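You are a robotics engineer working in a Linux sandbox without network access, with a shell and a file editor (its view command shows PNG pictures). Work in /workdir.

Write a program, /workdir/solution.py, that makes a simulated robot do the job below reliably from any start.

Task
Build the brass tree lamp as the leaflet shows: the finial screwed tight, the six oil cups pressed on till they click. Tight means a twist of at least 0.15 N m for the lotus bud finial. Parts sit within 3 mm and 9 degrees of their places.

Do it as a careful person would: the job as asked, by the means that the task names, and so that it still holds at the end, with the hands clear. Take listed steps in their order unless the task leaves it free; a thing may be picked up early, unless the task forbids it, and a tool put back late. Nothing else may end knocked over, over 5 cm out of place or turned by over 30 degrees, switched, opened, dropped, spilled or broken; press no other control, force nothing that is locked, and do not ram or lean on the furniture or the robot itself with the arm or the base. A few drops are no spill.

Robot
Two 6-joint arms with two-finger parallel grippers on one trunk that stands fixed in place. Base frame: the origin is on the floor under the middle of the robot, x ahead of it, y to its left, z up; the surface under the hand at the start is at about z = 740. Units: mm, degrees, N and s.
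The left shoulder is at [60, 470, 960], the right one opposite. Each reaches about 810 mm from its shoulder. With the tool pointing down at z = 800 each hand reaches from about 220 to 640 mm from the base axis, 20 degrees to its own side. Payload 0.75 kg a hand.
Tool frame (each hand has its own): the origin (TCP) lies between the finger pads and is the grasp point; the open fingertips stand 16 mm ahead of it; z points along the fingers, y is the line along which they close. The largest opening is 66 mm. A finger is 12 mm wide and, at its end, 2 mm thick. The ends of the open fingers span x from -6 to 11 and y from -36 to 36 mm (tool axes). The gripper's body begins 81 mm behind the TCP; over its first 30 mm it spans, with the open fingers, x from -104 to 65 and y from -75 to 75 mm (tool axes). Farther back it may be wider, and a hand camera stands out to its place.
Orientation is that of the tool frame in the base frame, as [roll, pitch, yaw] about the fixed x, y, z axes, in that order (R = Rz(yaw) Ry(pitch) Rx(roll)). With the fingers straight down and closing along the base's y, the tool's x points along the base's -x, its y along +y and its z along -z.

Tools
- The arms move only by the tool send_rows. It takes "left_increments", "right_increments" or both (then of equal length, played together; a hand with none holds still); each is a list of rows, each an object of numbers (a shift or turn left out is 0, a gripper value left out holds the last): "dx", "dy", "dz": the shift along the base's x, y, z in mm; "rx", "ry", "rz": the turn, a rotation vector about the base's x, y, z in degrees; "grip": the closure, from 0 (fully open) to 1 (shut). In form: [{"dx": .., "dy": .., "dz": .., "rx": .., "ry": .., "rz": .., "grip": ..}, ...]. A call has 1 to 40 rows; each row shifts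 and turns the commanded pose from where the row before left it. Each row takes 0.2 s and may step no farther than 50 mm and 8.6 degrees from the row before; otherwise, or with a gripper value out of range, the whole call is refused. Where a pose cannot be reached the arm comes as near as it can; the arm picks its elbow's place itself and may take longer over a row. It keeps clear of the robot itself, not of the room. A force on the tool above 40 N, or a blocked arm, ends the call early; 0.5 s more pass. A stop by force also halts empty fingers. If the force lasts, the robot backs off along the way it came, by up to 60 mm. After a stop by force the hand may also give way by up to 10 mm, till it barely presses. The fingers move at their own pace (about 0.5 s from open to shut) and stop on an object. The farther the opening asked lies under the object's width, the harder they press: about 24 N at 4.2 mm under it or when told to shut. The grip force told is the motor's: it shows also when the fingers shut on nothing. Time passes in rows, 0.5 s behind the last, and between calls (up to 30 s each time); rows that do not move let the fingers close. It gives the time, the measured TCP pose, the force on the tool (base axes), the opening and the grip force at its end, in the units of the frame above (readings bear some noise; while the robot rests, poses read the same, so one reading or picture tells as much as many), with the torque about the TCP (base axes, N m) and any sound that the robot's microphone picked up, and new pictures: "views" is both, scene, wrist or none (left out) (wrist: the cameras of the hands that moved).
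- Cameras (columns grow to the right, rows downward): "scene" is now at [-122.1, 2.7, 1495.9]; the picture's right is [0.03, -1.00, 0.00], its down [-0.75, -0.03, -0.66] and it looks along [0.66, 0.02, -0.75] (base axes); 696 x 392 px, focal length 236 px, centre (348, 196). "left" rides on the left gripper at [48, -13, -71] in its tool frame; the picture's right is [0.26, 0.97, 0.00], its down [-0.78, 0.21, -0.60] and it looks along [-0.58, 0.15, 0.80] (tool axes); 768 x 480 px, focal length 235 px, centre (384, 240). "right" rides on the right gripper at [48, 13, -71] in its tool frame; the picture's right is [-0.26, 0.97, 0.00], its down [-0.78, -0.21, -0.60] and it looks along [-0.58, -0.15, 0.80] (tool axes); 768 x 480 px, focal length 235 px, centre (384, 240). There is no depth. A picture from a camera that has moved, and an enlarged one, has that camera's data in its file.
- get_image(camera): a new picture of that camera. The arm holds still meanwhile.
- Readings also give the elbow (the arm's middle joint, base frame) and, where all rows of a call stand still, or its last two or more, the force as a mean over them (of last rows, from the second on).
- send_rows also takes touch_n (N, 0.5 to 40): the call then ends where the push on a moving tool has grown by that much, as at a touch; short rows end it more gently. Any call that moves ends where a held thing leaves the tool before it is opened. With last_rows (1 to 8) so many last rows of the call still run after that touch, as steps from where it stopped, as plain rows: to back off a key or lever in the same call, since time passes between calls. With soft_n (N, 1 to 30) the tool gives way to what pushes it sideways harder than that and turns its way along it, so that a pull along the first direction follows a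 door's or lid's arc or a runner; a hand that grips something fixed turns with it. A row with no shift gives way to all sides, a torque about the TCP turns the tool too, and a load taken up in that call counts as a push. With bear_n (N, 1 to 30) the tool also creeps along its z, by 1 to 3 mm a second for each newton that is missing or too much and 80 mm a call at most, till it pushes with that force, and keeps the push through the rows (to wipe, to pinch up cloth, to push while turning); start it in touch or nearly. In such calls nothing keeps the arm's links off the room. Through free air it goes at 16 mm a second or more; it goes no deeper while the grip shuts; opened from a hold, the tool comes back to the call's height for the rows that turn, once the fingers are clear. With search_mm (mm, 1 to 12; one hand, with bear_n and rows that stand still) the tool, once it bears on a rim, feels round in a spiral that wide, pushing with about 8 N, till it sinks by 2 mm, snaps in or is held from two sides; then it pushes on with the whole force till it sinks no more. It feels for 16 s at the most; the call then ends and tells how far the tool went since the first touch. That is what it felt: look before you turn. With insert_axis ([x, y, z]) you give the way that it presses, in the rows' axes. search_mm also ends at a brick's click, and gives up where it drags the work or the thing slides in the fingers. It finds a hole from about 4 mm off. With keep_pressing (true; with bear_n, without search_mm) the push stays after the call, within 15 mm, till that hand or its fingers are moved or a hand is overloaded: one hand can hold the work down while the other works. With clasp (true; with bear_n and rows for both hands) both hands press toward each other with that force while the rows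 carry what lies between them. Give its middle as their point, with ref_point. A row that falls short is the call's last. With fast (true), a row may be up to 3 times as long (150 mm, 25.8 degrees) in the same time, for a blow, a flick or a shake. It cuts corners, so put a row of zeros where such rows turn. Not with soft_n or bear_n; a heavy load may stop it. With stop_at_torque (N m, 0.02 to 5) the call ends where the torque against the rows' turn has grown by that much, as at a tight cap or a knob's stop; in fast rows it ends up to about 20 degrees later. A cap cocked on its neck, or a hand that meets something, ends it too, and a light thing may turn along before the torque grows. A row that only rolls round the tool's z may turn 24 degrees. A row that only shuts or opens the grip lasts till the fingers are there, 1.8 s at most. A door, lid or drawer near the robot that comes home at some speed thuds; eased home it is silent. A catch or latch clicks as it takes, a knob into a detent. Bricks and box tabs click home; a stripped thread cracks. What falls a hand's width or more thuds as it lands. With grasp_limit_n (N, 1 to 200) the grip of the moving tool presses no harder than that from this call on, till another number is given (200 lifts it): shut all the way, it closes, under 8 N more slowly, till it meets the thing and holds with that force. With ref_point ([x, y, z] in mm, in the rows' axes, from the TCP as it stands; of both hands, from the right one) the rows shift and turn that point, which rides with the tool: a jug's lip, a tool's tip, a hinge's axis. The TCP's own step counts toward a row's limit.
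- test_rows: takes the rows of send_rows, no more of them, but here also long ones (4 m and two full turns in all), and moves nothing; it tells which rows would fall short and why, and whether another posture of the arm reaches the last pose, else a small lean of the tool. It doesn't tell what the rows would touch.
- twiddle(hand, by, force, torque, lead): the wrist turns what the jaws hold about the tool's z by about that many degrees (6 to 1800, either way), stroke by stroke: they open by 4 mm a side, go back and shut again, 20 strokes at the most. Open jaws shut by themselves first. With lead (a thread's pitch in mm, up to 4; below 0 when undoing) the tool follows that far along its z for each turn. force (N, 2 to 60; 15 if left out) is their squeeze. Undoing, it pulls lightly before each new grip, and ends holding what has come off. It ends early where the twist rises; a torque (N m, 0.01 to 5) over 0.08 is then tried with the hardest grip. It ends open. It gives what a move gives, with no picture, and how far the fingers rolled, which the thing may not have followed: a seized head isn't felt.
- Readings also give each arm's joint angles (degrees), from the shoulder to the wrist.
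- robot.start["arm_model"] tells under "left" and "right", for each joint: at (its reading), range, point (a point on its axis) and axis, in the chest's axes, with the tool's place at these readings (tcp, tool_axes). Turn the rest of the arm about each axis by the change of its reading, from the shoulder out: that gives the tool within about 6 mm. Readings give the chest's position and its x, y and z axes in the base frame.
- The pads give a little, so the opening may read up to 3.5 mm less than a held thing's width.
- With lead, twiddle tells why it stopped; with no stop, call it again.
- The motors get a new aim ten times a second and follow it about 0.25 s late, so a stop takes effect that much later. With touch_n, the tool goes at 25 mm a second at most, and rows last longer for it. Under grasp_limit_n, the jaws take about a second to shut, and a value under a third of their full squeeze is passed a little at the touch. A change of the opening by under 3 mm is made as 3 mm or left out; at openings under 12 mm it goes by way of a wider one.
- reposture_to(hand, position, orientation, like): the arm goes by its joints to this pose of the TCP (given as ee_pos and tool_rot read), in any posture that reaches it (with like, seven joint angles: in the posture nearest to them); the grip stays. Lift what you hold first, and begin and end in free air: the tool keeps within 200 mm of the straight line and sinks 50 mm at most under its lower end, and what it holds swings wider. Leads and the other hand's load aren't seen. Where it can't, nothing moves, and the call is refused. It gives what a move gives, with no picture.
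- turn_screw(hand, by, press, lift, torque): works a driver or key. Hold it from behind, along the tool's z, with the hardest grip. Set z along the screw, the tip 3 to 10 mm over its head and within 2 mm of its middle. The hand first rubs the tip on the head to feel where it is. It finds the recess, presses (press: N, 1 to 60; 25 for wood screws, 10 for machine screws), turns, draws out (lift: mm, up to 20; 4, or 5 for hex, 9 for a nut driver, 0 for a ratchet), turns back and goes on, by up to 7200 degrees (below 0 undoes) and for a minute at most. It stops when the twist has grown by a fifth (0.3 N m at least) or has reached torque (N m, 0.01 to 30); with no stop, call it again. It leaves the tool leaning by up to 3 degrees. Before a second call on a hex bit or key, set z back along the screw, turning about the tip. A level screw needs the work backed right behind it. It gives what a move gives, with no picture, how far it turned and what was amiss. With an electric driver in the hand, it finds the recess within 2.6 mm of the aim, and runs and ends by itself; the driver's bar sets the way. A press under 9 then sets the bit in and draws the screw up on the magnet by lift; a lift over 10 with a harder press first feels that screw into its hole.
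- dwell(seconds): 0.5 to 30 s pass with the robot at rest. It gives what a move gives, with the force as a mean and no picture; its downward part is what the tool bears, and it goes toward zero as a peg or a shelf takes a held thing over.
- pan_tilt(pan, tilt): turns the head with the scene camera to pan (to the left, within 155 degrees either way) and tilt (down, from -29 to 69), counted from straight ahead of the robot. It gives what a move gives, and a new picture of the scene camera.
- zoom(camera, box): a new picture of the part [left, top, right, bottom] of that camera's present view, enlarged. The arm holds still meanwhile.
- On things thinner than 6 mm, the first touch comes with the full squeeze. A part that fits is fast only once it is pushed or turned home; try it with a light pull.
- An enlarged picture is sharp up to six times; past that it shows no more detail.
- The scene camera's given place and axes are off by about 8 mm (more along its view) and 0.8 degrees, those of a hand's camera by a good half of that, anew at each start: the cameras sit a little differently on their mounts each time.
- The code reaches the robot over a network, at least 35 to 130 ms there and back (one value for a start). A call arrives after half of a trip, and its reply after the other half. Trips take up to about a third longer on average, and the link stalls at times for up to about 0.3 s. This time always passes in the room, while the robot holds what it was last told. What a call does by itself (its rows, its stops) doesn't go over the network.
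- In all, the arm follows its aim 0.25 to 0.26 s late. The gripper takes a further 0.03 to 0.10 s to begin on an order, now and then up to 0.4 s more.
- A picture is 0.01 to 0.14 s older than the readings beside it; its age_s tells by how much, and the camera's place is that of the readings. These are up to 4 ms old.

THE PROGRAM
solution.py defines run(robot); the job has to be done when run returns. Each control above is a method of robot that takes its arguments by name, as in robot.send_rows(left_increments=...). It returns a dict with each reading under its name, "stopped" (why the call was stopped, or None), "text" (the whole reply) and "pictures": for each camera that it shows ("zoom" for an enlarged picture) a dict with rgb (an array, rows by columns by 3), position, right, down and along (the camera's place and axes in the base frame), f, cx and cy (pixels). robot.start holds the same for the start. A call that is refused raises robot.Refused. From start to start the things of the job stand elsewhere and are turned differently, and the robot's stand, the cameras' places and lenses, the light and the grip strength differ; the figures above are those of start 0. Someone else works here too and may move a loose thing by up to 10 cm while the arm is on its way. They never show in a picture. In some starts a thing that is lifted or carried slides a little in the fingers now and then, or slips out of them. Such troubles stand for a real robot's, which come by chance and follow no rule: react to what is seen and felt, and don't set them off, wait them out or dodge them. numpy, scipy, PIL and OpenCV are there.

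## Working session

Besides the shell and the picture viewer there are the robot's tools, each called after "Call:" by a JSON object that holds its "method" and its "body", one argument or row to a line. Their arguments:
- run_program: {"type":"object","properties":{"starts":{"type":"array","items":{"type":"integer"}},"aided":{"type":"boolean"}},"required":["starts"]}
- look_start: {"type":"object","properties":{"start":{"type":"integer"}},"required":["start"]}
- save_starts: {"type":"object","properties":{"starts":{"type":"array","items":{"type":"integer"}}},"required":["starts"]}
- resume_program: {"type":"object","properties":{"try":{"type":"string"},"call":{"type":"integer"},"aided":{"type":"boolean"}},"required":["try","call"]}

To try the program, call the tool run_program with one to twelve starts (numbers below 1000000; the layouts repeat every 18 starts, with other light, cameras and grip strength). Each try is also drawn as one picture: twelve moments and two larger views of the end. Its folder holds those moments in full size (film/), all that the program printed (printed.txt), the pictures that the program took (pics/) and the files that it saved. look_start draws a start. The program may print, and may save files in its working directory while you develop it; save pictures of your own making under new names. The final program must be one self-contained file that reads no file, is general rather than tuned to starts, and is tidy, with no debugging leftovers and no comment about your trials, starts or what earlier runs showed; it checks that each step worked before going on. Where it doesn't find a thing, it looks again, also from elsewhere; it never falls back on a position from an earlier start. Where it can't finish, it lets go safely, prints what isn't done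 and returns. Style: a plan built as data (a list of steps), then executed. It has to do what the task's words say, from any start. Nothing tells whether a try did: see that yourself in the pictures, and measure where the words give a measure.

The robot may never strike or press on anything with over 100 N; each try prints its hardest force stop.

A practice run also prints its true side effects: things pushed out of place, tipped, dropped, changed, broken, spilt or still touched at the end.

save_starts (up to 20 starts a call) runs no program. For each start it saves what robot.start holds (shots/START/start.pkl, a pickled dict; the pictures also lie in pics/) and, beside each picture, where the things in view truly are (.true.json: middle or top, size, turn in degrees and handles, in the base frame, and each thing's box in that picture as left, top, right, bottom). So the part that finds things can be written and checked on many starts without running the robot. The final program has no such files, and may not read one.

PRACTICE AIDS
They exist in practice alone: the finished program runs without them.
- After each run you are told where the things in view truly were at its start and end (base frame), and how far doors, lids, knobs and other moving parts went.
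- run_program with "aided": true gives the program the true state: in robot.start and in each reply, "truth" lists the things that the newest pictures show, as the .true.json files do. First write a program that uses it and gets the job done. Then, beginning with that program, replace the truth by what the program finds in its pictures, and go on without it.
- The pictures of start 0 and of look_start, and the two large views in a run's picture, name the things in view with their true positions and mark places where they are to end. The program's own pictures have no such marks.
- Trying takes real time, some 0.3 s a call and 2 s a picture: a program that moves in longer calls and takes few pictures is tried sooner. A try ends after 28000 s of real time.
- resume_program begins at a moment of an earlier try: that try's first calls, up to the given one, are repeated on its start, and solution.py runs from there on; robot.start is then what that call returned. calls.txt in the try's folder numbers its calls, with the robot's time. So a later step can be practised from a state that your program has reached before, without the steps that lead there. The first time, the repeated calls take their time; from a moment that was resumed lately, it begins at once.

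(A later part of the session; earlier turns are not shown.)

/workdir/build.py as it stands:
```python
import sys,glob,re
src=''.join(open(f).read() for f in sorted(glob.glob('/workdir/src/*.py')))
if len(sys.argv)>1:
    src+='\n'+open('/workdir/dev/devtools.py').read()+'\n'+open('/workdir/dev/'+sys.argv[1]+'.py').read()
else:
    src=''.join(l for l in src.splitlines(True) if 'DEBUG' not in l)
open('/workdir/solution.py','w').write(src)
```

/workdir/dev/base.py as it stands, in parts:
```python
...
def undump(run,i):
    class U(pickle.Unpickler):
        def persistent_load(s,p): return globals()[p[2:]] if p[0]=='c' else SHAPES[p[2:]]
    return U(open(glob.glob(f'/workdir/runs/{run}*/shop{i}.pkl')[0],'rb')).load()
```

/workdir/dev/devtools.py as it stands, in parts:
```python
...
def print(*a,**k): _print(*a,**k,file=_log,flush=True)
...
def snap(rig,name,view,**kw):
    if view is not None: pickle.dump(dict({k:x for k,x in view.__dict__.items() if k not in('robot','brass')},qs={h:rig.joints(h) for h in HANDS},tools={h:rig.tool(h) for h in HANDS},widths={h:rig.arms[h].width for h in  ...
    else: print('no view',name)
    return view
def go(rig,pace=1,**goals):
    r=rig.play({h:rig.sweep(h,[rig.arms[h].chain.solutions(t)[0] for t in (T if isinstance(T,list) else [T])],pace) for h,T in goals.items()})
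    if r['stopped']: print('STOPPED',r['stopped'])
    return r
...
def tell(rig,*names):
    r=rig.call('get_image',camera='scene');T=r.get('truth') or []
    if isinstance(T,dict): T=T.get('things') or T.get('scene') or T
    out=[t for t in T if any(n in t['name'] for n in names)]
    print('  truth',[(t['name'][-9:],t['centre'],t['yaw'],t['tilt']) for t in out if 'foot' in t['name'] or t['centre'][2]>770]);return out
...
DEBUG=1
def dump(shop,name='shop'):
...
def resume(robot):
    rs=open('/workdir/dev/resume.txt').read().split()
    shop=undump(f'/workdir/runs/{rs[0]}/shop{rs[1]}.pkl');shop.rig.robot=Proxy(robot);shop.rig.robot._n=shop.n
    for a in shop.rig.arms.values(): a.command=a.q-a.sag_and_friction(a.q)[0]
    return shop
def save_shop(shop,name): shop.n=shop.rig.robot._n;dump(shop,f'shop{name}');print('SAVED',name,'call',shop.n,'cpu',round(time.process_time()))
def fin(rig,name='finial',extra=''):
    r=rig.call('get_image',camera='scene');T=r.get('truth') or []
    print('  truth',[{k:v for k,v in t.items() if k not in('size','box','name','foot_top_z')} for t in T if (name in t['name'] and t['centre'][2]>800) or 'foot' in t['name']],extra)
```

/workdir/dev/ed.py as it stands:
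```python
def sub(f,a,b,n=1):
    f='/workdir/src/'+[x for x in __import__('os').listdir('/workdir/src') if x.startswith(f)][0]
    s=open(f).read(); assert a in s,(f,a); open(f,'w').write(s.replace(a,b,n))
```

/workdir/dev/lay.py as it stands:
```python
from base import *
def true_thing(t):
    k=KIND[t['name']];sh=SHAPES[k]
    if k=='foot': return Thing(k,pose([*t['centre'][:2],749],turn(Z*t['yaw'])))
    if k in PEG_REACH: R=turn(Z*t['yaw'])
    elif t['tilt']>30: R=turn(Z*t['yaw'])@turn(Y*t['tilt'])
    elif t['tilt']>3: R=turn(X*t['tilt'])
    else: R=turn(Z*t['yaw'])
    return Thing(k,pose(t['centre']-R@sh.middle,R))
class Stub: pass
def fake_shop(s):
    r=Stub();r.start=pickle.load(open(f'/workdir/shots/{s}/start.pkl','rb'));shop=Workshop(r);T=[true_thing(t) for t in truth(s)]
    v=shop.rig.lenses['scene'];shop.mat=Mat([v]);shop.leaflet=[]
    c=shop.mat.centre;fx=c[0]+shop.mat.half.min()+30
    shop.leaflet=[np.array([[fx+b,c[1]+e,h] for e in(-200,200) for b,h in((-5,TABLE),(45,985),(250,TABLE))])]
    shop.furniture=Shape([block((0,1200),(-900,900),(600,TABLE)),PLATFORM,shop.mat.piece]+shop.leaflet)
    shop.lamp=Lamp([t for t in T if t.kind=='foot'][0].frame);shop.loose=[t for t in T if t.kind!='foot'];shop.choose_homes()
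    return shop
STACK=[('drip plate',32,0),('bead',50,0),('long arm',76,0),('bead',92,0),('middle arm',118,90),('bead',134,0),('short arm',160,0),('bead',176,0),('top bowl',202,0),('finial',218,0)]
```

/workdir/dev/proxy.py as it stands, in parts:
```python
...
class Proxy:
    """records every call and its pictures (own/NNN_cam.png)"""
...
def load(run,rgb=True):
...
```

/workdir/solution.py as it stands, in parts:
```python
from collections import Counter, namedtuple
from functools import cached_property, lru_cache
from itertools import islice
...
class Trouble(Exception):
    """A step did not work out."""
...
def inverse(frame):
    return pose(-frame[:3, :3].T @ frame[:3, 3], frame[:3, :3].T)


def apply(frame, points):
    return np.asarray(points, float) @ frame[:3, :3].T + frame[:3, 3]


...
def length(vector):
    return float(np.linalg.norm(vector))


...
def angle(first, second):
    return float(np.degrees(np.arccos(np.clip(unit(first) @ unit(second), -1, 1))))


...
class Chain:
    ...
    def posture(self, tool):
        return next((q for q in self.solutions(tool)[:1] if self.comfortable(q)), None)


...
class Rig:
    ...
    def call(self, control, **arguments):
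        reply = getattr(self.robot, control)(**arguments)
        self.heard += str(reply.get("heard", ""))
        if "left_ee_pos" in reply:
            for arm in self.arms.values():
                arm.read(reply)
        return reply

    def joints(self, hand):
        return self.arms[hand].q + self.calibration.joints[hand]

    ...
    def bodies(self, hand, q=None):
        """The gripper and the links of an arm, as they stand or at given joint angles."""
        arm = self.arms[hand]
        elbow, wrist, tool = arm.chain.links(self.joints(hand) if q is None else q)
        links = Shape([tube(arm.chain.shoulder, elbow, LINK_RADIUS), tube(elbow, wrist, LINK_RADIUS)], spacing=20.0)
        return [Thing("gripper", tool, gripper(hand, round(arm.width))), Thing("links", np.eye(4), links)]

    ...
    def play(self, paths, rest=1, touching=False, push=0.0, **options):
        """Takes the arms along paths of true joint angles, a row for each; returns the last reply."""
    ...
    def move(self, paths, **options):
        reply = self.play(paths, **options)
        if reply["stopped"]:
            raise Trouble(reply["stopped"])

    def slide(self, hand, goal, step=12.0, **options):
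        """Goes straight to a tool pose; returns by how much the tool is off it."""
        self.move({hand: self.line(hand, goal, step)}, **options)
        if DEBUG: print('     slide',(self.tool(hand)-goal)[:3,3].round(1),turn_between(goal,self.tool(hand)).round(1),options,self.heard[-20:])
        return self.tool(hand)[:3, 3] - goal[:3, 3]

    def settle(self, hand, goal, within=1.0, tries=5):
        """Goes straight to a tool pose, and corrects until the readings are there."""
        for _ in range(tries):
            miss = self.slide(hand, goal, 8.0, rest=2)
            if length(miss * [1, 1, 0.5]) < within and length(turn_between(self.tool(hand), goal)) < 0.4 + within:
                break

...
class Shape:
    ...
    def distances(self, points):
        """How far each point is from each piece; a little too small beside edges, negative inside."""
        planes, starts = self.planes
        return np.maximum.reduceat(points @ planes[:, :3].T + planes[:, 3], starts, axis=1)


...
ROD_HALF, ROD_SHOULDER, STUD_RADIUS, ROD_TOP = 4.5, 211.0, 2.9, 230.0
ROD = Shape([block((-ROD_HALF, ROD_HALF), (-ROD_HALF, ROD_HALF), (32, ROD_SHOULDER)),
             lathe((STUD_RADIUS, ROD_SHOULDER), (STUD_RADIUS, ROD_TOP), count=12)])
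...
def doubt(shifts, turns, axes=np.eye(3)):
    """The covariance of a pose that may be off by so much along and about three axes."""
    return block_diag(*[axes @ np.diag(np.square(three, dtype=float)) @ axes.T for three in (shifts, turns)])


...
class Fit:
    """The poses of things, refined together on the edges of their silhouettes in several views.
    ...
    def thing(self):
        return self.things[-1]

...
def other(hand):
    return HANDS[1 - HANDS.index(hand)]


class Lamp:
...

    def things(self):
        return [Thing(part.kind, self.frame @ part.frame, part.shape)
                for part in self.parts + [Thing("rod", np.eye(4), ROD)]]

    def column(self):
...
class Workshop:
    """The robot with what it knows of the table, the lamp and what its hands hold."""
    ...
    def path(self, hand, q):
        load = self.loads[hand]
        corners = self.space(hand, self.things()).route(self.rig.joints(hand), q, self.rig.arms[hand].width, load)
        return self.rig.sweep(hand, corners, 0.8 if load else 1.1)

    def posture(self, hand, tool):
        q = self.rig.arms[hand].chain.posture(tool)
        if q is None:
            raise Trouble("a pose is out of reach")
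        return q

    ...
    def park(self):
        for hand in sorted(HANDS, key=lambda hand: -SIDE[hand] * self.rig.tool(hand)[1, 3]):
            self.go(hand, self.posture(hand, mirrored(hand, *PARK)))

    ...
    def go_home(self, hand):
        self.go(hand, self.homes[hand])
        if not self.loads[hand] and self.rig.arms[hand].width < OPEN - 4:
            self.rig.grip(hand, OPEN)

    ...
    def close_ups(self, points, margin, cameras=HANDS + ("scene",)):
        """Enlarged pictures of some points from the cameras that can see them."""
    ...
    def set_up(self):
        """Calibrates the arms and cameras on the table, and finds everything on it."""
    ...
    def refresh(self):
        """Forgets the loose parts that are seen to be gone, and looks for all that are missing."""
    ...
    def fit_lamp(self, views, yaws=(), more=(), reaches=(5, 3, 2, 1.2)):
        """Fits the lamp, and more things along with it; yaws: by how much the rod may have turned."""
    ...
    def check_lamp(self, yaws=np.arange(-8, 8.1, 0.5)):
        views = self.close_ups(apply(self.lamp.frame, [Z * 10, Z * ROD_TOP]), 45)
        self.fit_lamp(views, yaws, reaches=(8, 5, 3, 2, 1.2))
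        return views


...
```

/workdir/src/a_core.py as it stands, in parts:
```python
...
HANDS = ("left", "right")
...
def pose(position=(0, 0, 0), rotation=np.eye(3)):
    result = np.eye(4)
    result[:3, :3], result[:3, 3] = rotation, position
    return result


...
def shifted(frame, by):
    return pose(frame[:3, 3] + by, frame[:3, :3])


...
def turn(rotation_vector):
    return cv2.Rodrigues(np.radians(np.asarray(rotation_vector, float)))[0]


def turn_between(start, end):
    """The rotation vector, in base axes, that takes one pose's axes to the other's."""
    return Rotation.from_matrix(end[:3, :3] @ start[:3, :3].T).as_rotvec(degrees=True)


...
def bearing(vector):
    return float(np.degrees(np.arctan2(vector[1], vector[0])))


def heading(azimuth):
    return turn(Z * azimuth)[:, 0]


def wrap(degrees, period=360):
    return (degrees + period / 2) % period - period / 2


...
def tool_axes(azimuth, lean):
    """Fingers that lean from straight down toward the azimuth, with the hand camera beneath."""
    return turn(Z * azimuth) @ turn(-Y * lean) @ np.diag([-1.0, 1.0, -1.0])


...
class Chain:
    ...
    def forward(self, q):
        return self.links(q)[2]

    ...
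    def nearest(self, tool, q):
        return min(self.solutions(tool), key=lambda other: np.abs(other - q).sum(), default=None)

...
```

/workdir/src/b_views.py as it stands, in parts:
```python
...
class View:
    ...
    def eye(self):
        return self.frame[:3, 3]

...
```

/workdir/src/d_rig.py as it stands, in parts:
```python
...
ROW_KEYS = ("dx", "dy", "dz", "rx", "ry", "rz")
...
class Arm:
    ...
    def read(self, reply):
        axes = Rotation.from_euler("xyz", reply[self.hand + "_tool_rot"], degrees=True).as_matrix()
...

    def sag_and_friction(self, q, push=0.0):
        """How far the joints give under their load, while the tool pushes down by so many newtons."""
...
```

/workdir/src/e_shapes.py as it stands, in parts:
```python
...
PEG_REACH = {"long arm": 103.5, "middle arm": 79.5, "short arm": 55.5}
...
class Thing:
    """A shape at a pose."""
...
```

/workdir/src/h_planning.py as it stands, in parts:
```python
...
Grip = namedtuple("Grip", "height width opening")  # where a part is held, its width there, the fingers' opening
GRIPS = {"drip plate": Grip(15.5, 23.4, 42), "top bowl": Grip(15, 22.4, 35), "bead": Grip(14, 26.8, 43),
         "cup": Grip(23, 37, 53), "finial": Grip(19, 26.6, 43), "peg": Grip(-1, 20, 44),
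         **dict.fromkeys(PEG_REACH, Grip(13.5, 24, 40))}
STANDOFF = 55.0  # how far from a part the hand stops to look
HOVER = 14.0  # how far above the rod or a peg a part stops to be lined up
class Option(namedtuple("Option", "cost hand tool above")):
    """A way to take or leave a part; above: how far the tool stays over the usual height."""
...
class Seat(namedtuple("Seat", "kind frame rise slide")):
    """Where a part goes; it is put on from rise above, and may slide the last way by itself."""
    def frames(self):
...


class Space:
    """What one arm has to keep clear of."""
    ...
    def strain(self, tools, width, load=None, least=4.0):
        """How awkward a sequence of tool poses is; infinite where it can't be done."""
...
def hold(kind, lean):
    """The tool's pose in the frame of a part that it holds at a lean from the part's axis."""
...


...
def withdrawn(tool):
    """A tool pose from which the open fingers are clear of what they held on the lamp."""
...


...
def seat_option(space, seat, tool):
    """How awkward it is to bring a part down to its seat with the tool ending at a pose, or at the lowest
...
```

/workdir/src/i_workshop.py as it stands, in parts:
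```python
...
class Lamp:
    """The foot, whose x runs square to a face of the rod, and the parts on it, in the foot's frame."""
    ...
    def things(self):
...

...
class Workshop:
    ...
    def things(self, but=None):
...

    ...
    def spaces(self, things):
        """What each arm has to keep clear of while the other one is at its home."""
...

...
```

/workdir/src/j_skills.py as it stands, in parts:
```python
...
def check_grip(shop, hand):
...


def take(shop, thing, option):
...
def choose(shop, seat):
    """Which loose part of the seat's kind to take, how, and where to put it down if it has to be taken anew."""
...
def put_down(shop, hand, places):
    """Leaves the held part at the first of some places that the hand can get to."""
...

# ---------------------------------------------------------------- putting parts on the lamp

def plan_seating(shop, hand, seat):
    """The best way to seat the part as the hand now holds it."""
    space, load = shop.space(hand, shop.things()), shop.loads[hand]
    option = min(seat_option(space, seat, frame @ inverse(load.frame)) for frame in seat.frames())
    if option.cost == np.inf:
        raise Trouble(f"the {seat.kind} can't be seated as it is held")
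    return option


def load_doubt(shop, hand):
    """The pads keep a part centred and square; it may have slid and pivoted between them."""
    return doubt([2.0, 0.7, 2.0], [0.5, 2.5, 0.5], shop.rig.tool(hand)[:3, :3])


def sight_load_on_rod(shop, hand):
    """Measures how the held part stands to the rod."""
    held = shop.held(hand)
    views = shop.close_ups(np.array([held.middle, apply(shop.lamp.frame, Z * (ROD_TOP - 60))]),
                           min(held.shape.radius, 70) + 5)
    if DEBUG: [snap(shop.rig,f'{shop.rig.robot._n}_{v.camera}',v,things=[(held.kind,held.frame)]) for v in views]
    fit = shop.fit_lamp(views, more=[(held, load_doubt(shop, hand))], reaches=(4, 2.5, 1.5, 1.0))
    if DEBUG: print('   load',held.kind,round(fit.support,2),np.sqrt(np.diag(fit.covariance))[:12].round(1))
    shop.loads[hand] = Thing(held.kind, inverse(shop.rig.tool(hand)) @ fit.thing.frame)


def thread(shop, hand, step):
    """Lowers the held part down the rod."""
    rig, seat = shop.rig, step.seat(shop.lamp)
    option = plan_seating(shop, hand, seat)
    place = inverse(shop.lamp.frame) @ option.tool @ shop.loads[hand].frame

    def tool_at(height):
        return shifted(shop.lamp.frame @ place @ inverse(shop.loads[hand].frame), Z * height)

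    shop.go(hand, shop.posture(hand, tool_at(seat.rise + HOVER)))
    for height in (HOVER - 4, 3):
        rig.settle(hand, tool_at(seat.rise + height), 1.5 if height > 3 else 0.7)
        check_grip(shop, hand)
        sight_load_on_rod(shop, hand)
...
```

```bash
cd /workdir
cat > dev/t30.py <<'EOF'
from lay import *
for s in map(int,sys.argv[1:]):
  shop=fake_shop(s);shop.loose=[];f0=shop.lamp.frame
  yaw=max((0,90),key=lambda y:abs((f0@pose(rotation=turn(Z*y)))[1,0]))
  shop.lamp=Lamp(f0@pose(rotation=turn(Z*yaw)));out=[]
  shop.lamp.parts+=[Thing(k,pose(Z*h,turn(Z*y))) for k,h,y in STACK]
  for (k,h,y),sd in [(STACK[4],0),(STACK[6],0),(STACK[6],1),(STACK[4],1),(STACK[2],0),(STACK[2],1)]:
      sd=sorted((1,-1),key=lambda sd:-sd*(shop.lamp.frame[:3,:3]@heading(y))[0])[sd]
      loc=pose(Z*(h+16)+sd*PEG_REACH[k]*heading(y));c=(shop.lamp.frame@loc)[:3,3];sp=shop.spaces(shop.things());o={}
      for hd in HANDS:
        for lean in range(-40,81,10):
          for az in range(0,360,5):
            ax=tool_axes(az,lean);t=pose(c+Z*30-ax@[-1 if lean>=0 else 9,0,16],ax)
            cost=sp[hd].strain([t,shifted(t,Z*10)],31)
            if cost<o.get((hd,lean),99): o[hd,lean]=cost
      out.append(' '.join(f"{h_[0]}{min(l)}..{max(l)}" for h_ in HANDS if (l:=[b for a,b in o if a==h_]))+'(%.1f)'%min([v for k_,v in o.items() if k_[1]<=60]+[99]))
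      shop.lamp.parts.append(Thing('cup',loc))
  print(s,f0[:2,3],'%4d'%wrap(bearing(shop.lamp.frame[:3,0]),180),' | '.join(out),flush=True)
EOF
cd dev; (python3 t30.py 0 1 2 3 4 5 6 7 8 > /tmp/a.txt &  python3 t30.py 9 10 11 12 13 14 15 16 17 > /tmp/b.txt; wait); cat /tmp/a.txt /tmp/b.txt
```

```text
0 [463. 141.]   87 l-40..80(1.4) | l-40..80(0.9) | l-40..80 r-40..80(1.2) | l-40..80 r-40..80(0.7) | l-40..80(0.9) | l-40..80 r-40..80(1.0)
1 [518.  42.]   89 l-40..80 r70..80(1.9) | l-40..80(1.0) | r-40..80(1.1) | l-40..80 r-40..80(0.8) | l-40..80(0.9) | r-40..80(0.9)
2 [480.  15.]  -90 l-40..80 r50..80(1.7) | r-40..80(1.0) | l-40..80(0.9) | l-40..80 r-40..80(0.8) | r-40..80(0.9) | l-40..80(0.9)
3 [460.  28.]   89 l-40..80 r-40..80(1.6) | l-40..80(0.9) | l30..30 r-40..80(1.0) | l-40..80 r-40..80(0.8) | l-40..80(0.9) | l-40..-40 r-40..80(0.8)
4 [478.  24.]  -90 l-40..80 r50..80(1.7) | l30..30 r-40..80(1.0) | l-40..80(0.9) | l-40..80 r-40..80(0.8) | r-40..80(0.9) | l-40..80(0.9)
5 [529.   3.]   69 r-40..80(1.6) | l-40..80(1.4) | l60..80 r-40..80(0.9) | l-40..80 r-40..80(0.8) | l-40..80(1.0) | l-40..80 r-40..80(0.8)
6 [478. -70.]  -90 l60..80 r-40..80(1.6) | r-40..80(0.9) | l-40..80 r20..80(1.1) | l-40..80 r-40..80(0.8) | r-40..80(0.9) | l-40..80 r-40..80(0.9)
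7 [376. 115.]  -72 l-40..80 r60..80(1.0) | l-40..60 r-40..80(1.1) | l-40..80(0.8) | l-40..80 r-40..80(0.8) | l-40..80 r-40..80(0.9) | l-40..80(0.9)
8 [473.  13.]  -90 l-40..80 r-40..80(1.7) | r-40..80(1.0) | l-40..80(0.9) | l-40..80 r-40..80(0.8) | r-40..80(0.9) | l-40..80(0.9)
9 [ 431. -126.]   81 r-40..80(1.3) | l-40..80 r-40..80(1.2) | r-40..80(0.8) | l-40..80 r-40..80(0.8) | l-40..80 r-40..80(1.0) | r-40..80(0.9)
10 [473. -44.]   59 r-40..80(1.2) | l-40..80(1.5) | l50..80 r-40..80(0.8) | l-40..80 r-40..80(0.8) | l-40..80(1.0) | l-40..80 r-40..80(0.8)
11 [468.  33.]   84 l-40..80 r-40..80(1.7) | l-40..80(1.0) | l50..80 r-40..80(1.0) | l-40..80 r-40..80(0.8) | l-40..80(0.9) | l-40..80 r-40..80(0.8)
12 [484. -72.]  -86 l60..80 r-40..80(1.7) | r-40..80(0.9) | l-40..80 r-40..80(1.1) | l-40..80 r-40..80(0.8) | r-40..80(0.9) | l-40..80 r-40..80(0.9)
13 [462.  89.]  -90 l-40..80 r60..80(1.5) | l-40..80 r-40..80(1.1) | l-40..80(0.9) | l-40..80 r-40..80(0.8) | l-40..80 r-40..80(0.9) | l-40..80(0.9)
14 [ 479. -160.]  -89 r-40..80(1.5) | r-40..80(0.9) | l-40..80 r-40..80(1.4) | l-40..80 r-40..80(0.7) | r-40..80(0.9) | l-40..80 r-40..80(1.1)
15 [527.   1.]  -90 l60..80 r60..80(2.5) | r-40..80(1.1) | l-40..80(1.1) | l-40..80 r-40..80(0.9) | r-40..80(0.9) | l-40..80(0.9)
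16 [414.  34.]   80 l-40..80 r-40..80(1.5) | l-40..80(0.9) | l-40..80 r-40..80(0.9) | l-40..80 r-40..80(0.8) | l-40..80(0.9) | l-40..80 r-40..80(0.8)
17 [530. -35.]  -90 l70..70 r60..80(2.1) | r-40..80(1.0) | l-40..80(1.2) | l-40..80 r-40..80(0.8) | r-40..80(0.9) | l-40..80(0.9)
```

```bash
cd /workdir/dev && cat > t31.py <<'EOF'
from base import *
D=[]
for run,src,name in(('026','021','D'),('027','026','S')):
  shop=undump(src,name);L=load(run,rgb=False);arm=shop.rig.arms['right'];T=arm.chain.forward(arm.command)
  for e in L[1:]:
    if e['name']!='send_rows' or 'right_increments' not in e['kw']: continue
    for r in e['kw']['right_increments']:
        T=pose(T[:3,3]+[r.get(k,0) for k in ROW_KEYS[:3]],turn([r.get(k,0) for k in ROW_KEYS[3:]])@T[:3,:3])
    arm.read(e['r']);c=arm.chain.nearest(T,arm.q)
    if c is None: continue
    sag,_=arm.sag_and_friction(arm.q);t=arm.chain.forward(arm.q)
    J=np.column_stack([np.concatenate([(arm.chain.forward(arm.q+.01*o)-t)[:3,3]/1000,np.radians(turn_between(t,arm.chain.forward(arm.q+.01*o)))]) for o in np.eye(6)])/np.radians(.01)
    w=np.concatenate([e['r']['right_force'],e['r']['right_ft_torque']])
    D.append((e['n'],c-arm.q+sag,-J.T@w,w[2]))
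n,dq,tau,fz=map(np.array,zip(*D))
for i in range(6):
    A=np.column_stack([dq[:,i],np.ones(len(dq))]);k=np.linalg.lstsq(A,tau[:,i],rcond=None)[0];k2=np.linalg.lstsq(np.column_stack([tau[:,i],np.ones(len(dq))]),dq[:,i],rcond=None)[0]
    print(i,'deg/Nm',(1/k[0]).round(3),k2.round(3),'corr',np.corrcoef(dq[:,i],tau[:,i])[0,1].round(2),'range',np.ptp(tau[:,i]).round(1))
for j in np.flatnonzero(fz>11): print(n[j],fz[j],dq[j],tau[j])
EOF
python3 t31.py
```

```text
0 deg/Nm 2.107 [0.1  0.14] corr 0.22 range 2.9
1 deg/Nm 0.64 [ 0.31 -0.24] corr 0.7 range 15.5
2 deg/Nm 0.994 [0.21 0.08] corr 0.46 range 9.5
3 deg/Nm 8.832 [ 0.35 -0.62] corr 0.2 range 2.1
4 deg/Nm 211.21 [0.   0.22] corr 0.0 range 3.2
5 deg/Nm 518.18 [2.1  0.09] corr 0.06 range 0.1
834 11.9 [ 0.25  2.25  0.38 -0.85  0.42 -0.  ] [ 0.3   7.17  4.43 -0.23  0.87 -0.02]
836 14.0 [ 0.4   2.33  0.26 -0.92  0.86  0.04] [ 0.46  8.55  5.3  -0.2   1.11 -0.02]
838 14.6 [ 0.39  2.27  0.84 -0.91  0.47 -0.14] [ 0.93  8.89  4.96 -0.11  0.57 -0.02]
840 15.0 [ 0.3   2.26  1.38 -0.79  0.17 -0.14] [ 0.32  9.34  4.79 -0.3   0.26 -0.  ]
842 15.6 [ 0.1   2.61  1.15 -0.83  0.49 -0.31] [ 0.28  9.59  5.73 -0.33  1.05 -0.01]
897 11.7 [ 0.44  0.86  0.88 -0.77  0.13  0.41] [ 1.5   6.3   3.2   0.27  0.17 -0.01]
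901 11.5 [ 0.46  1.3   1.18 -0.66 -0.33  0.31] [ 0.43  5.9   2.2   0.11 -0.45  0.03]
903 11.7 [ 0.47  1.45  1.49 -0.76 -0.77  0.15] [ 0.74  5.84  1.59  0.2  -0.85  0.03]
905 15.8 [ 0.49  1.69  1.17 -0.81  0.02  0.31] [ 0.96  8.49  3.97  0.08  0.06 -0.01]
907 14.8 [ 0.51  1.96  0.88 -0.97  0.53  0.38] [ 1.3   8.21  4.5   0.18  0.59 -0.  ]
909 13.3 [ 0.47  2.15  0.23 -0.75  0.67  0.25] [ 0.54  6.92  2.3   0.04 -0.54  0.01]
911 14.4 [ 0.44  2.36  0.96 -0.86  0.52  0.44] [1.02 7.87 3.5  0.18 0.12 0.03]
979 11.6 [ 0.16  2.17  1.   -1.42 -0.51 -0.1 ] [-0.49  7.65  3.72 -1.48 -0.61 -0.08]
981 12.7 [ 0.04  2.16  1.66 -1.39 -0.75 -0.47] [-0.59  8.42  4.21 -1.61 -0.5  -0.08]
983 12.9 [ 0.01  2.17  1.6  -1.8  -0.42 -0.14] [ 0.11  8.94  5.16 -1.74  0.31  0.02]
844 12.6 [ 0.05  2.08  0.69 -0.28  0.34  0.33] [ 0.16  7.63  5.09 -0.22  1.35  0.03]
848 18.1 [-0.21  2.84  1.09 -0.37  0.23 -0.06] [-0.71 10.89  7.17 -0.65  1.77  0.  ]
850 15.8 [-0.29  3.48  1.41 -0.45  0.76 -0.35] [-1.25  9.77  6.22 -0.77  1.49  0.01]
852 19.1 [-0.28  4.15  1.54 -0.56  0.3  -0.29] [-0.98 11.7   6.24 -0.74  0.46 -0.02]
854 21.9 [-0.27  4.67  2.01 -0.63  0.2  -0.07] [-0.59 13.39  7.37 -0.61  0.76 -0.01]
```

```bash
cd /workdir && python3 - <<'EOF'
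import sys;sys.path.insert(0,'dev')
from ed import sub
s=open('src/j_skills.py').read()
i=s.index('# ---------------------------------------------------------------- putting parts on the lamp')
open('src/j_skills.py','w').write(s[:i].rstrip()+'''


def fetch(shop, seat):
    """Returns the hand that holds a part for the seat, after as many changes of grasp as that takes."""
    for _ in range(4):
        shop.refresh()
        plan = choose(shop, seat)
        take(shop, plan.thing, plan.take)
        if not plan.via:
            return plan.take.hand
        put_down(shop, plan.take.hand, [plan.via])
        shop.go_home(plan.take.hand)
    raise Trouble(f"no grasp of the {seat.kind} suits its place")
''')
open('src/k_assembly.py','w').write('''

# ---------------------------------------------------------------- putting parts on the lamp

def plan_seating(shop, hand, seat):
    """The best way to seat the part as the hand now holds it."""
    space, load = shop.space(hand, shop.things()), shop.loads[hand]
    option = min(seat_option(space, seat, frame @ inverse(load.frame)) for frame in seat.frames())
    if option.cost == np.inf:
        raise Trouble(f"the {seat.kind} can't be seated as it is held")
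    return option


def load_doubt(shop, hand):
    """The pads keep a part centred and square; it may have slid and pivoted between them."""
    return doubt([2.0, 0.7, 2.0], [0.5, 2.5, 0.5], shop.rig.tool(hand)[:3, :3])


def sight_load_on_rod(shop, hand):
    """Measures how the held part stands to the rod."""
    held = shop.held(hand)
    views = shop.close_ups(np.array([held.middle, apply(shop.lamp.frame, Z * (ROD_TOP - 60))]),
                           min(held.shape.radius, 70) + 5)
    if DEBUG: [snap(shop.rig,f'{shop.rig.robot._n}_{v.camera}',v,things=[(held.kind,held.frame)]) for v in views]
    fit = shop.fit_lamp(views, more=[(held, load_doubt(shop, hand))], reaches=(4, 2.5, 1.5, 1.0))
    if DEBUG: print('   load',held.kind,round(fit.support,2),np.sqrt(np.diag(fit.covariance))[:12].round(1))
    shop.loads[hand] = Thing(held.kind, inverse(shop.rig.tool(hand)) @ fit.thing.frame)


def thread(shop, step):
    """Fetches a part and lowers it down the rod."""
    rig, height = shop.rig, step.place[2]
    seat = Seat(step.kind, shop.lamp.frame @ pose(step.place, turn(Z * step.yaw)),
                ROD_TOP - height, max(ROD_SHOULDER - 25 - height, 0))
    hand = fetch(shop, seat)
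    option = plan_seating(shop, hand, seat)
    place = inverse(shop.lamp.frame) @ option.tool @ shop.loads[hand].frame

    def tool_at(height):
        return shifted(shop.lamp.frame @ place @ inverse(shop.loads[hand].frame), Z * height)

    shop.go(hand, shop.posture(hand, tool_at(seat.rise + HOVER)))
    for height in (HOVER - 4, 3):
        rig.settle(hand, tool_at(seat.rise + height), 1.5 if height > 3 else 0.7)
        check_grip(shop, hand)
        sight_load_on_rod(shop, hand)
    rig.settle(hand, tool_at(seat.rise + 1), 0.7)
    last = option.above + 1 if step.kind != "finial" else -2
    for height in [seat.rise - 10, seat.rise - 22] + list(np.arange(seat.rise - 40, last + 11, -35)) + [last]:
        if height >= last:
            lag = rig.slide(hand, tool_at(height), 4.0 if height > seat.rise - 45 else 9.0, touching=True, rest=2)[2]
            if DEBUG: tell(rig,'foot',seat.kind.split()[0] if seat.kind in PEG_REACH else seat.kind)
            if lag > 14:
                raise Trouble(f"the {seat.kind} sticks on the rod")
    rig.grip(hand, GRIPS[seat.kind].opening)
    shop.lamp.parts.append(Thing(seat.kind, place))
    shop.loads[hand] = None
    rig.slide(hand, withdrawn(rig.tool(hand)))
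    shop.go_home(hand)


# ---------------------------------------------------------------- steadying the lamp

STEADY_OPENING, STEADY_PUSH = 50, 14


def fingertips_at(point, azimuth, lean):
    """The tool's pose with the lowest corners of the fingertips at a point."""
    axes = tool_axes(azimuth, lean)
    return pose(point - axes @ [np.clip(4 - lean / 2, -1, 9), 0, 16], axes)


def drawn_back(tool, distance):
    return shifted(tool, -distance * tool[:3, 2])


def plan_steadying(shop, hand, busy, azimuths):
    """A way to rest two fingertips on the foot, clear of the postures that the other arm is busy in."""
    things = [thing for thing in shop.things() if thing.kind != "foot"]
    space = Space(shop.rig.arms[hand].chain, hand,
                  things + [body for q in busy for body in shop.rig.bodies(other(hand), q)], shop.furniture)
    tools = [fingertips_at(shop.lamp.frame[:3, 3] - 48 * heading(azimuth) + Z * 10, azimuth, lean)
             for azimuth in azimuths for lean in (-45, 25, 35, 42)]
    return min(Option(space.strain([drawn_back(tool, far) for far in (0, 20, 45)], STEADY_OPENING), hand, tool, 0)
               for tool in tools)


@contextmanager
def steadied(shop, option):
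    """Meanwhile one hand presses the foot down on the mat, so that the lamp neither tips nor turns."""
    rig, hand, tool = shop.rig, option.hand, option.tool
    if option.cost == np.inf:
        yield
        return
    rig.grip(hand, STEADY_OPENING)
    shop.go(hand, shop.posture(hand, drawn_back(tool, 45)))
    rig.settle(hand, drawn_back(tool, 20), 2.0)
    rig.settle(hand, drawn_back(tool, 6))
    rig.slide(hand, shifted(tool, -2 * Z), 2.0, touching=True)
    rig.move({hand: [rig.joints(hand)]}, push=STEADY_PUSH, rest=2)
    if DEBUG: print('  steady',hand,shop.posture(hand,tool),(rig.tool(hand)-tool)[:3,3],rig.call('send_rows',**{other(hand)+'_increments':[{'dx':0.}]})[hand+'_force'])
    try:
        yield
    finally:
        rig.move({hand: [rig.joints(hand)]}, touching=True)
        rig.slide(hand, drawn_back(tool, 45), 8.0)


# ---------------------------------------------------------------- screwing the finial on

STROKE_STEP, PITCH = 7.5, 1.0
LIGHT_GRIP, FULL_GRIP, TIGHT = 10, 200, 0.2


def plan_strokes(space, frame):
    """Cost and tool poses of the best stroke in which the fingers swing clockwise round the finial."""
    opening, count, candidates = GRIPS["finial"].opening, round(360 / STROKE_STEP), []
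    for lean in (40, 50, 60):
        tools = [frame @ pose(rotation=turn(-Z * STROKE_STEP * step)) @ hold("finial", lean) for step in range(count)]
        costs = [space.strain([tool], opening) for tool in tools]
        candidates += [(max((costs * 2)[first:first + size]) + (14 - size) / 3, (tools * 2)[first:first + size])
                       for first in range(count) for size in (14, 11, 8)]
    return next((candidate for candidate in sorted(candidates, key=lambda candidate: candidate[0])
                 if candidate[0] == np.inf or space.strain(candidate[1], opening) < np.inf))


def stroke(shop, hand, tools, height, squeeze, **options):
    """Turns the finial by one stroke and swings back; returns whether the twist ended the stroke."""
    rig, grip = shop.rig, GRIPS["finial"]
    rig.settle(hand, shifted(tools[0], Z * height), 1.0, 3)
    if abs(rig.grip(hand, 0, grasp_limit_n=squeeze) - grip.width) > 3:
        raise Trouble("the finial is not properly in the fingers")
    reply = rig.play({hand: [shop.posture(hand, shifted(tool, Z * (height - 1.5))) for tool in tools[1:]]},
                     touching=True, **options)
    if DEBUG: fin(rig,extra=(round(height,1),squeeze,reply[hand+'_gripper_force'],(rig.tool(hand)-tools[-1])[:3,3].round(1),reply.get('heard'),reply['stopped'] and reply['stopped'][:60]))
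    rig.grip(hand, grip.opening, grasp_limit_n=FULL_GRIP)
    reached = np.argmin([length(turn_between(rig.tool(hand), tool)) for tool in tools])
    rig.move({hand: [shop.posture(hand, shifted(tool, Z * height)) for tool in tools[reached::-1]]})
    return "torque" in (reply["stopped"] or "")


def tighten(shop, step):
    """Runs the finial down with a light grip, then turns it with the full grip till its twist stops the hand."""
    rig, finial = shop.rig, shop.lamp.part("finial")
    shop.check_lamp()
    spaces, plans = shop.spaces([thing for thing in shop.things() if thing.kind != "finial"]), []
    for hand in HANDS:
        cost, tools = plan_strokes(spaces[hand], shop.lamp.frame @ pose(step.place))
        if cost < np.inf:
            busy = [shop.posture(hand, tool) for tool in (tools[0], tools[len(tools) // 2], tools[-1])]
            steadying = plan_steadying(shop, other(hand), busy, range(0, 360, 10))
            plans.append((cost + min(steadying.cost, 30) / 3, hand, tools, steadying))
    if not plans:
        raise Trouble("neither hand can swing round the finial")
    _, hand, tools, steadying = min(plans, key=lambda plan: plan[0])
    height, advance = finial.frame[2, 3] - step.place[2], 0.93 * PITCH * STROKE_STEP * (len(tools) - 1) / 360
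    if DEBUG: print('  tighten',[(p[0],p[1],len(p[2]),p[3].cost) for p in plans],height)
    with steadied(shop, steadying):
        rig.grip(hand, GRIPS["finial"].opening)
        shop.go(hand, shop.posture(hand, withdrawn(shifted(tools[0], Z * height))))
        while height > 0:
            stroke(shop, hand, tools, height, LIGHT_GRIP)
            height -= advance
            finial.frame = pose(step.place + Z * max(height, 0))
        tight = any(stroke(shop, hand, tools, 0, FULL_GRIP, stop_at_torque=TIGHT) for _ in range(12))
        if DEBUG: [stroke(shop, hand, tools, 0, FULL_GRIP, stop_at_torque=t) for t in (.2,.25,.3,.35,.4)]
        for _ in range(2):  # the hand recoils from a stop, so the last strokes run on till the pads slip
            stroke(shop, hand, tools, 0, FULL_GRIP)
        rig.slide(hand, withdrawn(tools[0]))
    shop.go_home(hand)
    shop.go_home(other(hand))
    if not tight:
        raise Trouble("the finial does not come tight")


# ---------------------------------------------------------------- pressing the cups on

PEG_HEIGHT, RIM_HEIGHT, RIM_OPENING = 9.0, 30.0, 31.5


def sight_load_on_peg(shop, hand, peg):
    """Measures how the held cup stands to its peg."""
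    held = shop.held(hand)
    views = shop.close_ups(np.array([held.middle, peg.middle]), 24)
    if DEBUG: [snap(shop.rig,f'{shop.rig.robot._n}_{v.camera}',v,things=[('peg',peg.frame),('cup',held.frame)]) for v in views]
    others = [thing for thing in shop.things() if thing.shape.distances(apply(inverse(thing.frame), [peg.middle])).min() > 6]
    fit = Fit([(peg, doubt([3, 3, 1], [0.01] * 3)), (held, load_doubt(shop, hand))], views, others, (5, 3, 2, 1.2, 1))
    if DEBUG: print('  sight',[v.camera for v in views],fit.found.round(),fit.sought,fit.values[:12].round(1),np.sqrt(np.diag(fit.covariance))[:12].round(1))
    peg.frame = fit.things[0].frame
    shop.loads[hand] = Thing(held.kind, inverse(shop.rig.tool(hand)) @ fit.thing.frame)


def set_on_peg(shop, step):
    """Fetches a cup and sets it on its peg."""
    rig, peg = shop.rig, shop.lamp.peg(step.place)
    seat = Seat("cup", peg.frame, PEG_HEIGHT, 0)
    hand = fetch(shop, seat)
    option = plan_seating(shop, hand, seat)
    axes = (option.tool @ shop.loads[hand].frame)[:3, :3]

    def tool_at(height):
        return pose(peg.frame[:3, 3] + Z * height, axes) @ inverse(shop.loads[hand].frame)

    shop.go(hand, shop.posture(hand, tool_at(seat.rise + HOVER)))
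    for height in (HOVER - 4, 4):
        rig.settle(hand, tool_at(seat.rise + height), 1.5 if height > 4 else 0.7)
        check_grip(shop, hand)
        sight_load_on_peg(shop, hand, peg)
    rig.settle(hand, tool_at(seat.rise + 1.5), 0.7)
    for height in (6, 2, -1, -4):
        stands = height + rig.slide(hand, tool_at(height), 1.5, touching=True, rest=2)[2]
        if DEBUG: cupt(rig,peg.middle,(height,(shop.held(hand).frame-peg.frame)[:3,3].round(1)))
        if stands < 3:
            break
    else:
        raise Trouble("the cup does not go on its peg")
    rig.grip(hand, GRIPS["cup"].opening)
    shop.lamp.parts.append(Thing("cup", inverse(shop.lamp.frame) @ peg.frame))
    shop.loads[hand] = None
    rig.slide(hand, withdrawn(rig.tool(hand)))


def plan_pressing(shop, cup):
    """The most upright way to rest two fingertips on the rim of a cup."""
    spaces = shop.spaces([thing for thing in shop.things() if length(thing.middle - cup.middle) > 1])
    rim, best = apply(cup.frame, Z * RIM_HEIGHT), Option(np.inf, None, None, 0)
    for lean in (0, 15, -15, 30, -30, 45, -45, 55, -60, 62, -70):
        for hand in HANDS if abs(lean) / 30 + 0.6 < best.cost else ():
            for tool in (fingertips_at(rim, azimuth, lean) for azimuth in range(0, 360, 5)):
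                cost = spaces[hand].strain([tool, shifted(tool, Z * 14)], RIM_OPENING)
                best = min(best, Option(cost + abs(lean) / 30, hand, tool, 0))
    if best.cost == np.inf:
        raise Trouble("no hand can get at the cup's rim")
    return best


def press_home(shop, step):
    """Presses a cup down by its rim, rocking it through the upright, till it clicks."""
    rig, cup = shop.rig, shop.lamp.placed(shop.lamp.parts[-1])
    _, hand, tool, _ = plan_pressing(shop, cup)
    if DEBUG: print('  press',hand,_,angle(-tool[:3,2],Z),shop.posture(hand,tool))
    shop.go_home(other(hand))
    rig.grip(hand, RIM_OPENING)
    shop.go(hand, shop.posture(hand, shifted(tool, Z * 14)))
    rig.settle(hand, shifted(tool, Z * 9), 1.5)
    rig.settle(hand, shifted(tool, Z * 3), 0.7)
    rig.slide(hand, shifted(tool, -2 * Z), 1.5, touching=True)
    if DEBUG: save_shop(shop,f'R{len(shop.lamp.parts)}')
    ahead, rig.heard = np.cross(tool[:3, 1], Z), ""
    rocking = [dict(zip(ROW_KEYS, (ahead * shift).tolist())) for shift in [0] * 6 + [-0.75] * 3 + [0.75] * 6 + [-0.75] * 3]
    for force in (10, 13, 16, 20, 24):
        reply = rig.call("send_rows", **{hand + "_increments": rocking}, bear_n=force, insert_axis=[0, 0, -1])
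        if DEBUG: cupt(rig,cup.middle,(force,(rig.tool(hand)-tool)[:3,3].round(1),reply[hand+'_force'],rig.heard,reply['stopped']))
        if "snap" in rig.heard or rig.tool(hand)[2, 3] < tool[2, 3] - 6:
            break
    if DEBUG: a=rig.arms[hand];print('  lead',a.command-a.q+a.sag_and_friction(a.q)[0])
    rig.slide(hand, shifted(tool, Z * 16), 6.0)
    shop.go_home(hand)
    if "snap" not in rig.heard:
        raise Trouble("the cup does not click")


# ---------------------------------------------------------------- the plan

# place: of the part's underside in the lamp's frame, whose x points to the robot's left
Step = namedtuple("Step", "skill kind place yaw", defaults=(0,))
CUP_PLACES = ((0, -79.5, 134), (55.5, 0, 176), (-55.5, 0, 176), (0, 79.5, 134), (103.5, 0, 92), (-103.5, 0, 92))
PLAN = [
    Step(thread, "drip plate", (0, 0, 32)),
    Step(thread, "bead", (0, 0, 50)),
    Step(thread, "long arm", (0, 0, 76)),
    Step(thread, "bead", (0, 0, 92)),
    Step(thread, "middle arm", (0, 0, 118), yaw=90),
    Step(thread, "bead", (0, 0, 134)),
    Step(thread, "short arm", (0, 0, 160)),
    Step(thread, "bead", (0, 0, 176)),
    Step(thread, "top bowl", (0, 0, 202)),
    Step(thread, "finial", (0, 0, 224)),
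    Step(tighten, "finial", (0, 0, 218)),
    *(Step(skill, "cup", place) for place in CUP_PLACES for skill in (set_on_peg, press_home)),
]
''')
sub('a','from functools','from contextlib import contextmanager\nfrom functools')
sub('i','''    def things(self):
        return [Thing(part.kind, self.frame @ part.frame, part.shape)
                for part in self.parts + [Thing("rod", np.eye(4), ROD)]]
''','''    def placed(self, part):
        return Thing(part.kind, self.frame @ part.frame, part.shape)

    def things(self):
        return [self.placed(part) for part in self.parts + [Thing("rod", np.eye(4), ROD)]]

    def part(self, kind):
        return next(part for part in self.parts if part.kind == kind)

    def peg(self, place):
        """The peg that is nearest to a place."""
        ends = [apply(part.frame, [side * PEG_REACH[part.kind], 0, 16])
                for part in self.parts if part.kind in PEG_REACH for side in (1, -1)]
        return self.placed(Thing("peg", pose(min(ends, key=lambda end: length(end - place)))))
''')
sub('h',''' "peg": Grip(-1, 20, 44),
        ''','')
EOF
cat >> dev/devtools.py <<'EOF'
def cupt(rig,near,extra):
    T=rig.call('get_image',camera='scene').get('truth') or []
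    c=[t for t in T if 'cup' in t['name'] and length(np.subtract(t['centre'],near))<50];f=[t for t in T if 'foot' in t['name']]
    print('  T',[(t['centre'],t['tilt']) for t in c+f],extra)
EOF
cat > dev/exp7.py <<'EOF'
def run(robot):
    rs=open('/workdir/dev/resume.txt').read().split()
    if rs:
        shop=undump(f'/workdir/runs/{rs[0]}/shop{rs[1]}.pkl');shop.rig.robot=Proxy(robot);first=int(rs[1]);shop.rig.robot._n=shop.n
    else:
        shop=Workshop(Proxy(robot));shop.set_up();first=0
        pickle.dump((shop.rig.calibration.joints,shop.rig.calibration.mounts),open('cal.pkl','wb'))
    for i,step in list(enumerate(PLAN))[first:]:
        shop.n=shop.rig.robot._n;dump(shop,f'shop{i}');print('STEP',i,step.skill.__name__,step.kind,'call',shop.rig.robot._n,'cpu',round(time.process_time()))
        for attempt in range(5):
            try:
                step.skill(shop,step);break
            except Trouble as t:
                print('TROUBLE',t)
                if any(shop.loads.values()) or 'where it was' not in str(t): return
                shop.park()
        else: return
    shop.n=shop.rig.robot._n;dump(shop,f'shop{i+1}');print('END call',shop.rig.robot._n)
EOF
echo "019_start5 9" > dev/resume.txt; python3 build.py exp7; python3 -c "import ast;ast.parse(open('solution.py').read())"; sed -n 5,12p src/h_planning.py
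```

```text
FAR = 35.0  # gaps wider than this are not told apart
PLATFORM = block((-300, 205), (-700, 700), (700, 845))
Grip = namedtuple("Grip", "height width opening")  # where a part is held, its width there, the fingers' opening
GRIPS = {"drip plate": Grip(15.5, 23.4, 42), "top bowl": Grip(15, 22.4, 35), "bead": Grip(14, 26.8, 43),
         "cup": Grip(23, 37, 53), "finial": Grip(19, 26.6, 43), **dict.fromkeys(PEG_REACH, Grip(13.5, 24, 40))}
STANDOFF = 55.0  # how far from a part the hand stops to look

HOVER = 14.0  # how far above the rod or a peg a part stops to be lined up
```

Call:
{"method": "resume_program", "body": {
  "try": "019_start5",
  "call": 533,
  "aided": true
}}

```text
start 5: the program ran to its end; ended at 1119 s after 305 calls; force stops 0; side effects: lamp cup is still touched; picture: runs/029_start5/film.png
truly, at the start (base frame, mm): tree lamp foot middle [529.0, 3.0, 864.0], turned -111.0 degrees; brass drip plate middle [590.0, -155.0, 758.0], turned -90.0 degrees; brass spacer bead middle [579.0, 367.0, 762.0], turned 76.0 degrees; long cross arm middle [510.0, 145.0, 761.0], turned 0.0 degrees; brass spacer bead middle [454.0, 306.0, 762.0], turned -139.0 degrees; middle cross arm middle [525.0, 215.0, 761.0], turned 0.0 degrees; brass spacer bead middle [497.0, 360.0, 762.0], turned -101.0 degrees; short cross arm middle [605.0, 294.0, 761.0], turned 179.0 degrees; brass spacer bead middle [349.0, 269.0, 762.0], turned 77.0 degrees; brass top bowl middle [584.0, -285.0, 757.0], turned 18.0 degrees; lotus bud finial middle [584.0, -368.0, 762.0], turned -72.0 degrees; brass oil cup middle [416.0, -393.0, 755.0], turned 0.0 degrees; brass oil cup middle [466.0, -262.0, 762.0], turned 42.0 degrees; brass oil cup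 middle [473.0, -402.0, 754.0], turned -101.0 degrees; brass oil cup middle [468.0, -189.0, 762.0], turned -30.0 degrees; brass oil cup middle [389.0, -17.0, 762.0], turned -154.0 degrees
truly, at the end (base frame, mm): tree lamp foot middle [527.0, 5.0, 864.0], turned -115.0 degrees; brass drip plate middle [527.0, 5.0, 790.0], turned 13.0 degrees; brass spacer bead middle [526.0, 5.0, 896.0], turned -18.0 degrees; long cross arm middle [527.0, 5.0, 837.0], turned 65.0 degrees; brass spacer bead middle [526.0, 5.0, 812.0], turned -29.0 degrees; middle cross arm middle [527.0, 5.0, 879.0], turned -27.0 degrees; brass spacer bead middle [526.0, 5.0, 938.0], turned -2.0 degrees; short cross arm middle [527.0, 5.0, 921.0], turned -117.0 degrees; brass spacer bead middle [527.0, 4.0, 854.0], turned 116.0 degrees; brass top bowl middle [526.0, 5.0, 959.0], turned 81.0 degrees; lotus bud finial middle [527.0, 5.0, 990.0], turned 126.0 degrees; brass oil cup middle [416.0, -393.0, 755.0], turned 0.0 degrees; brass oil cup middle [466.0, -262.0, 762.0], turned 42.0 degrees; brass oil cup middle [473.0, -402.0, 754.0], turned -101.0 degrees; brass oil cup middle [450.0, -178.0, 822.0], turned -31.0 degrees; brass oil cup middle [389.0, -17.0, 762.0], turned -154.0 degrees
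```

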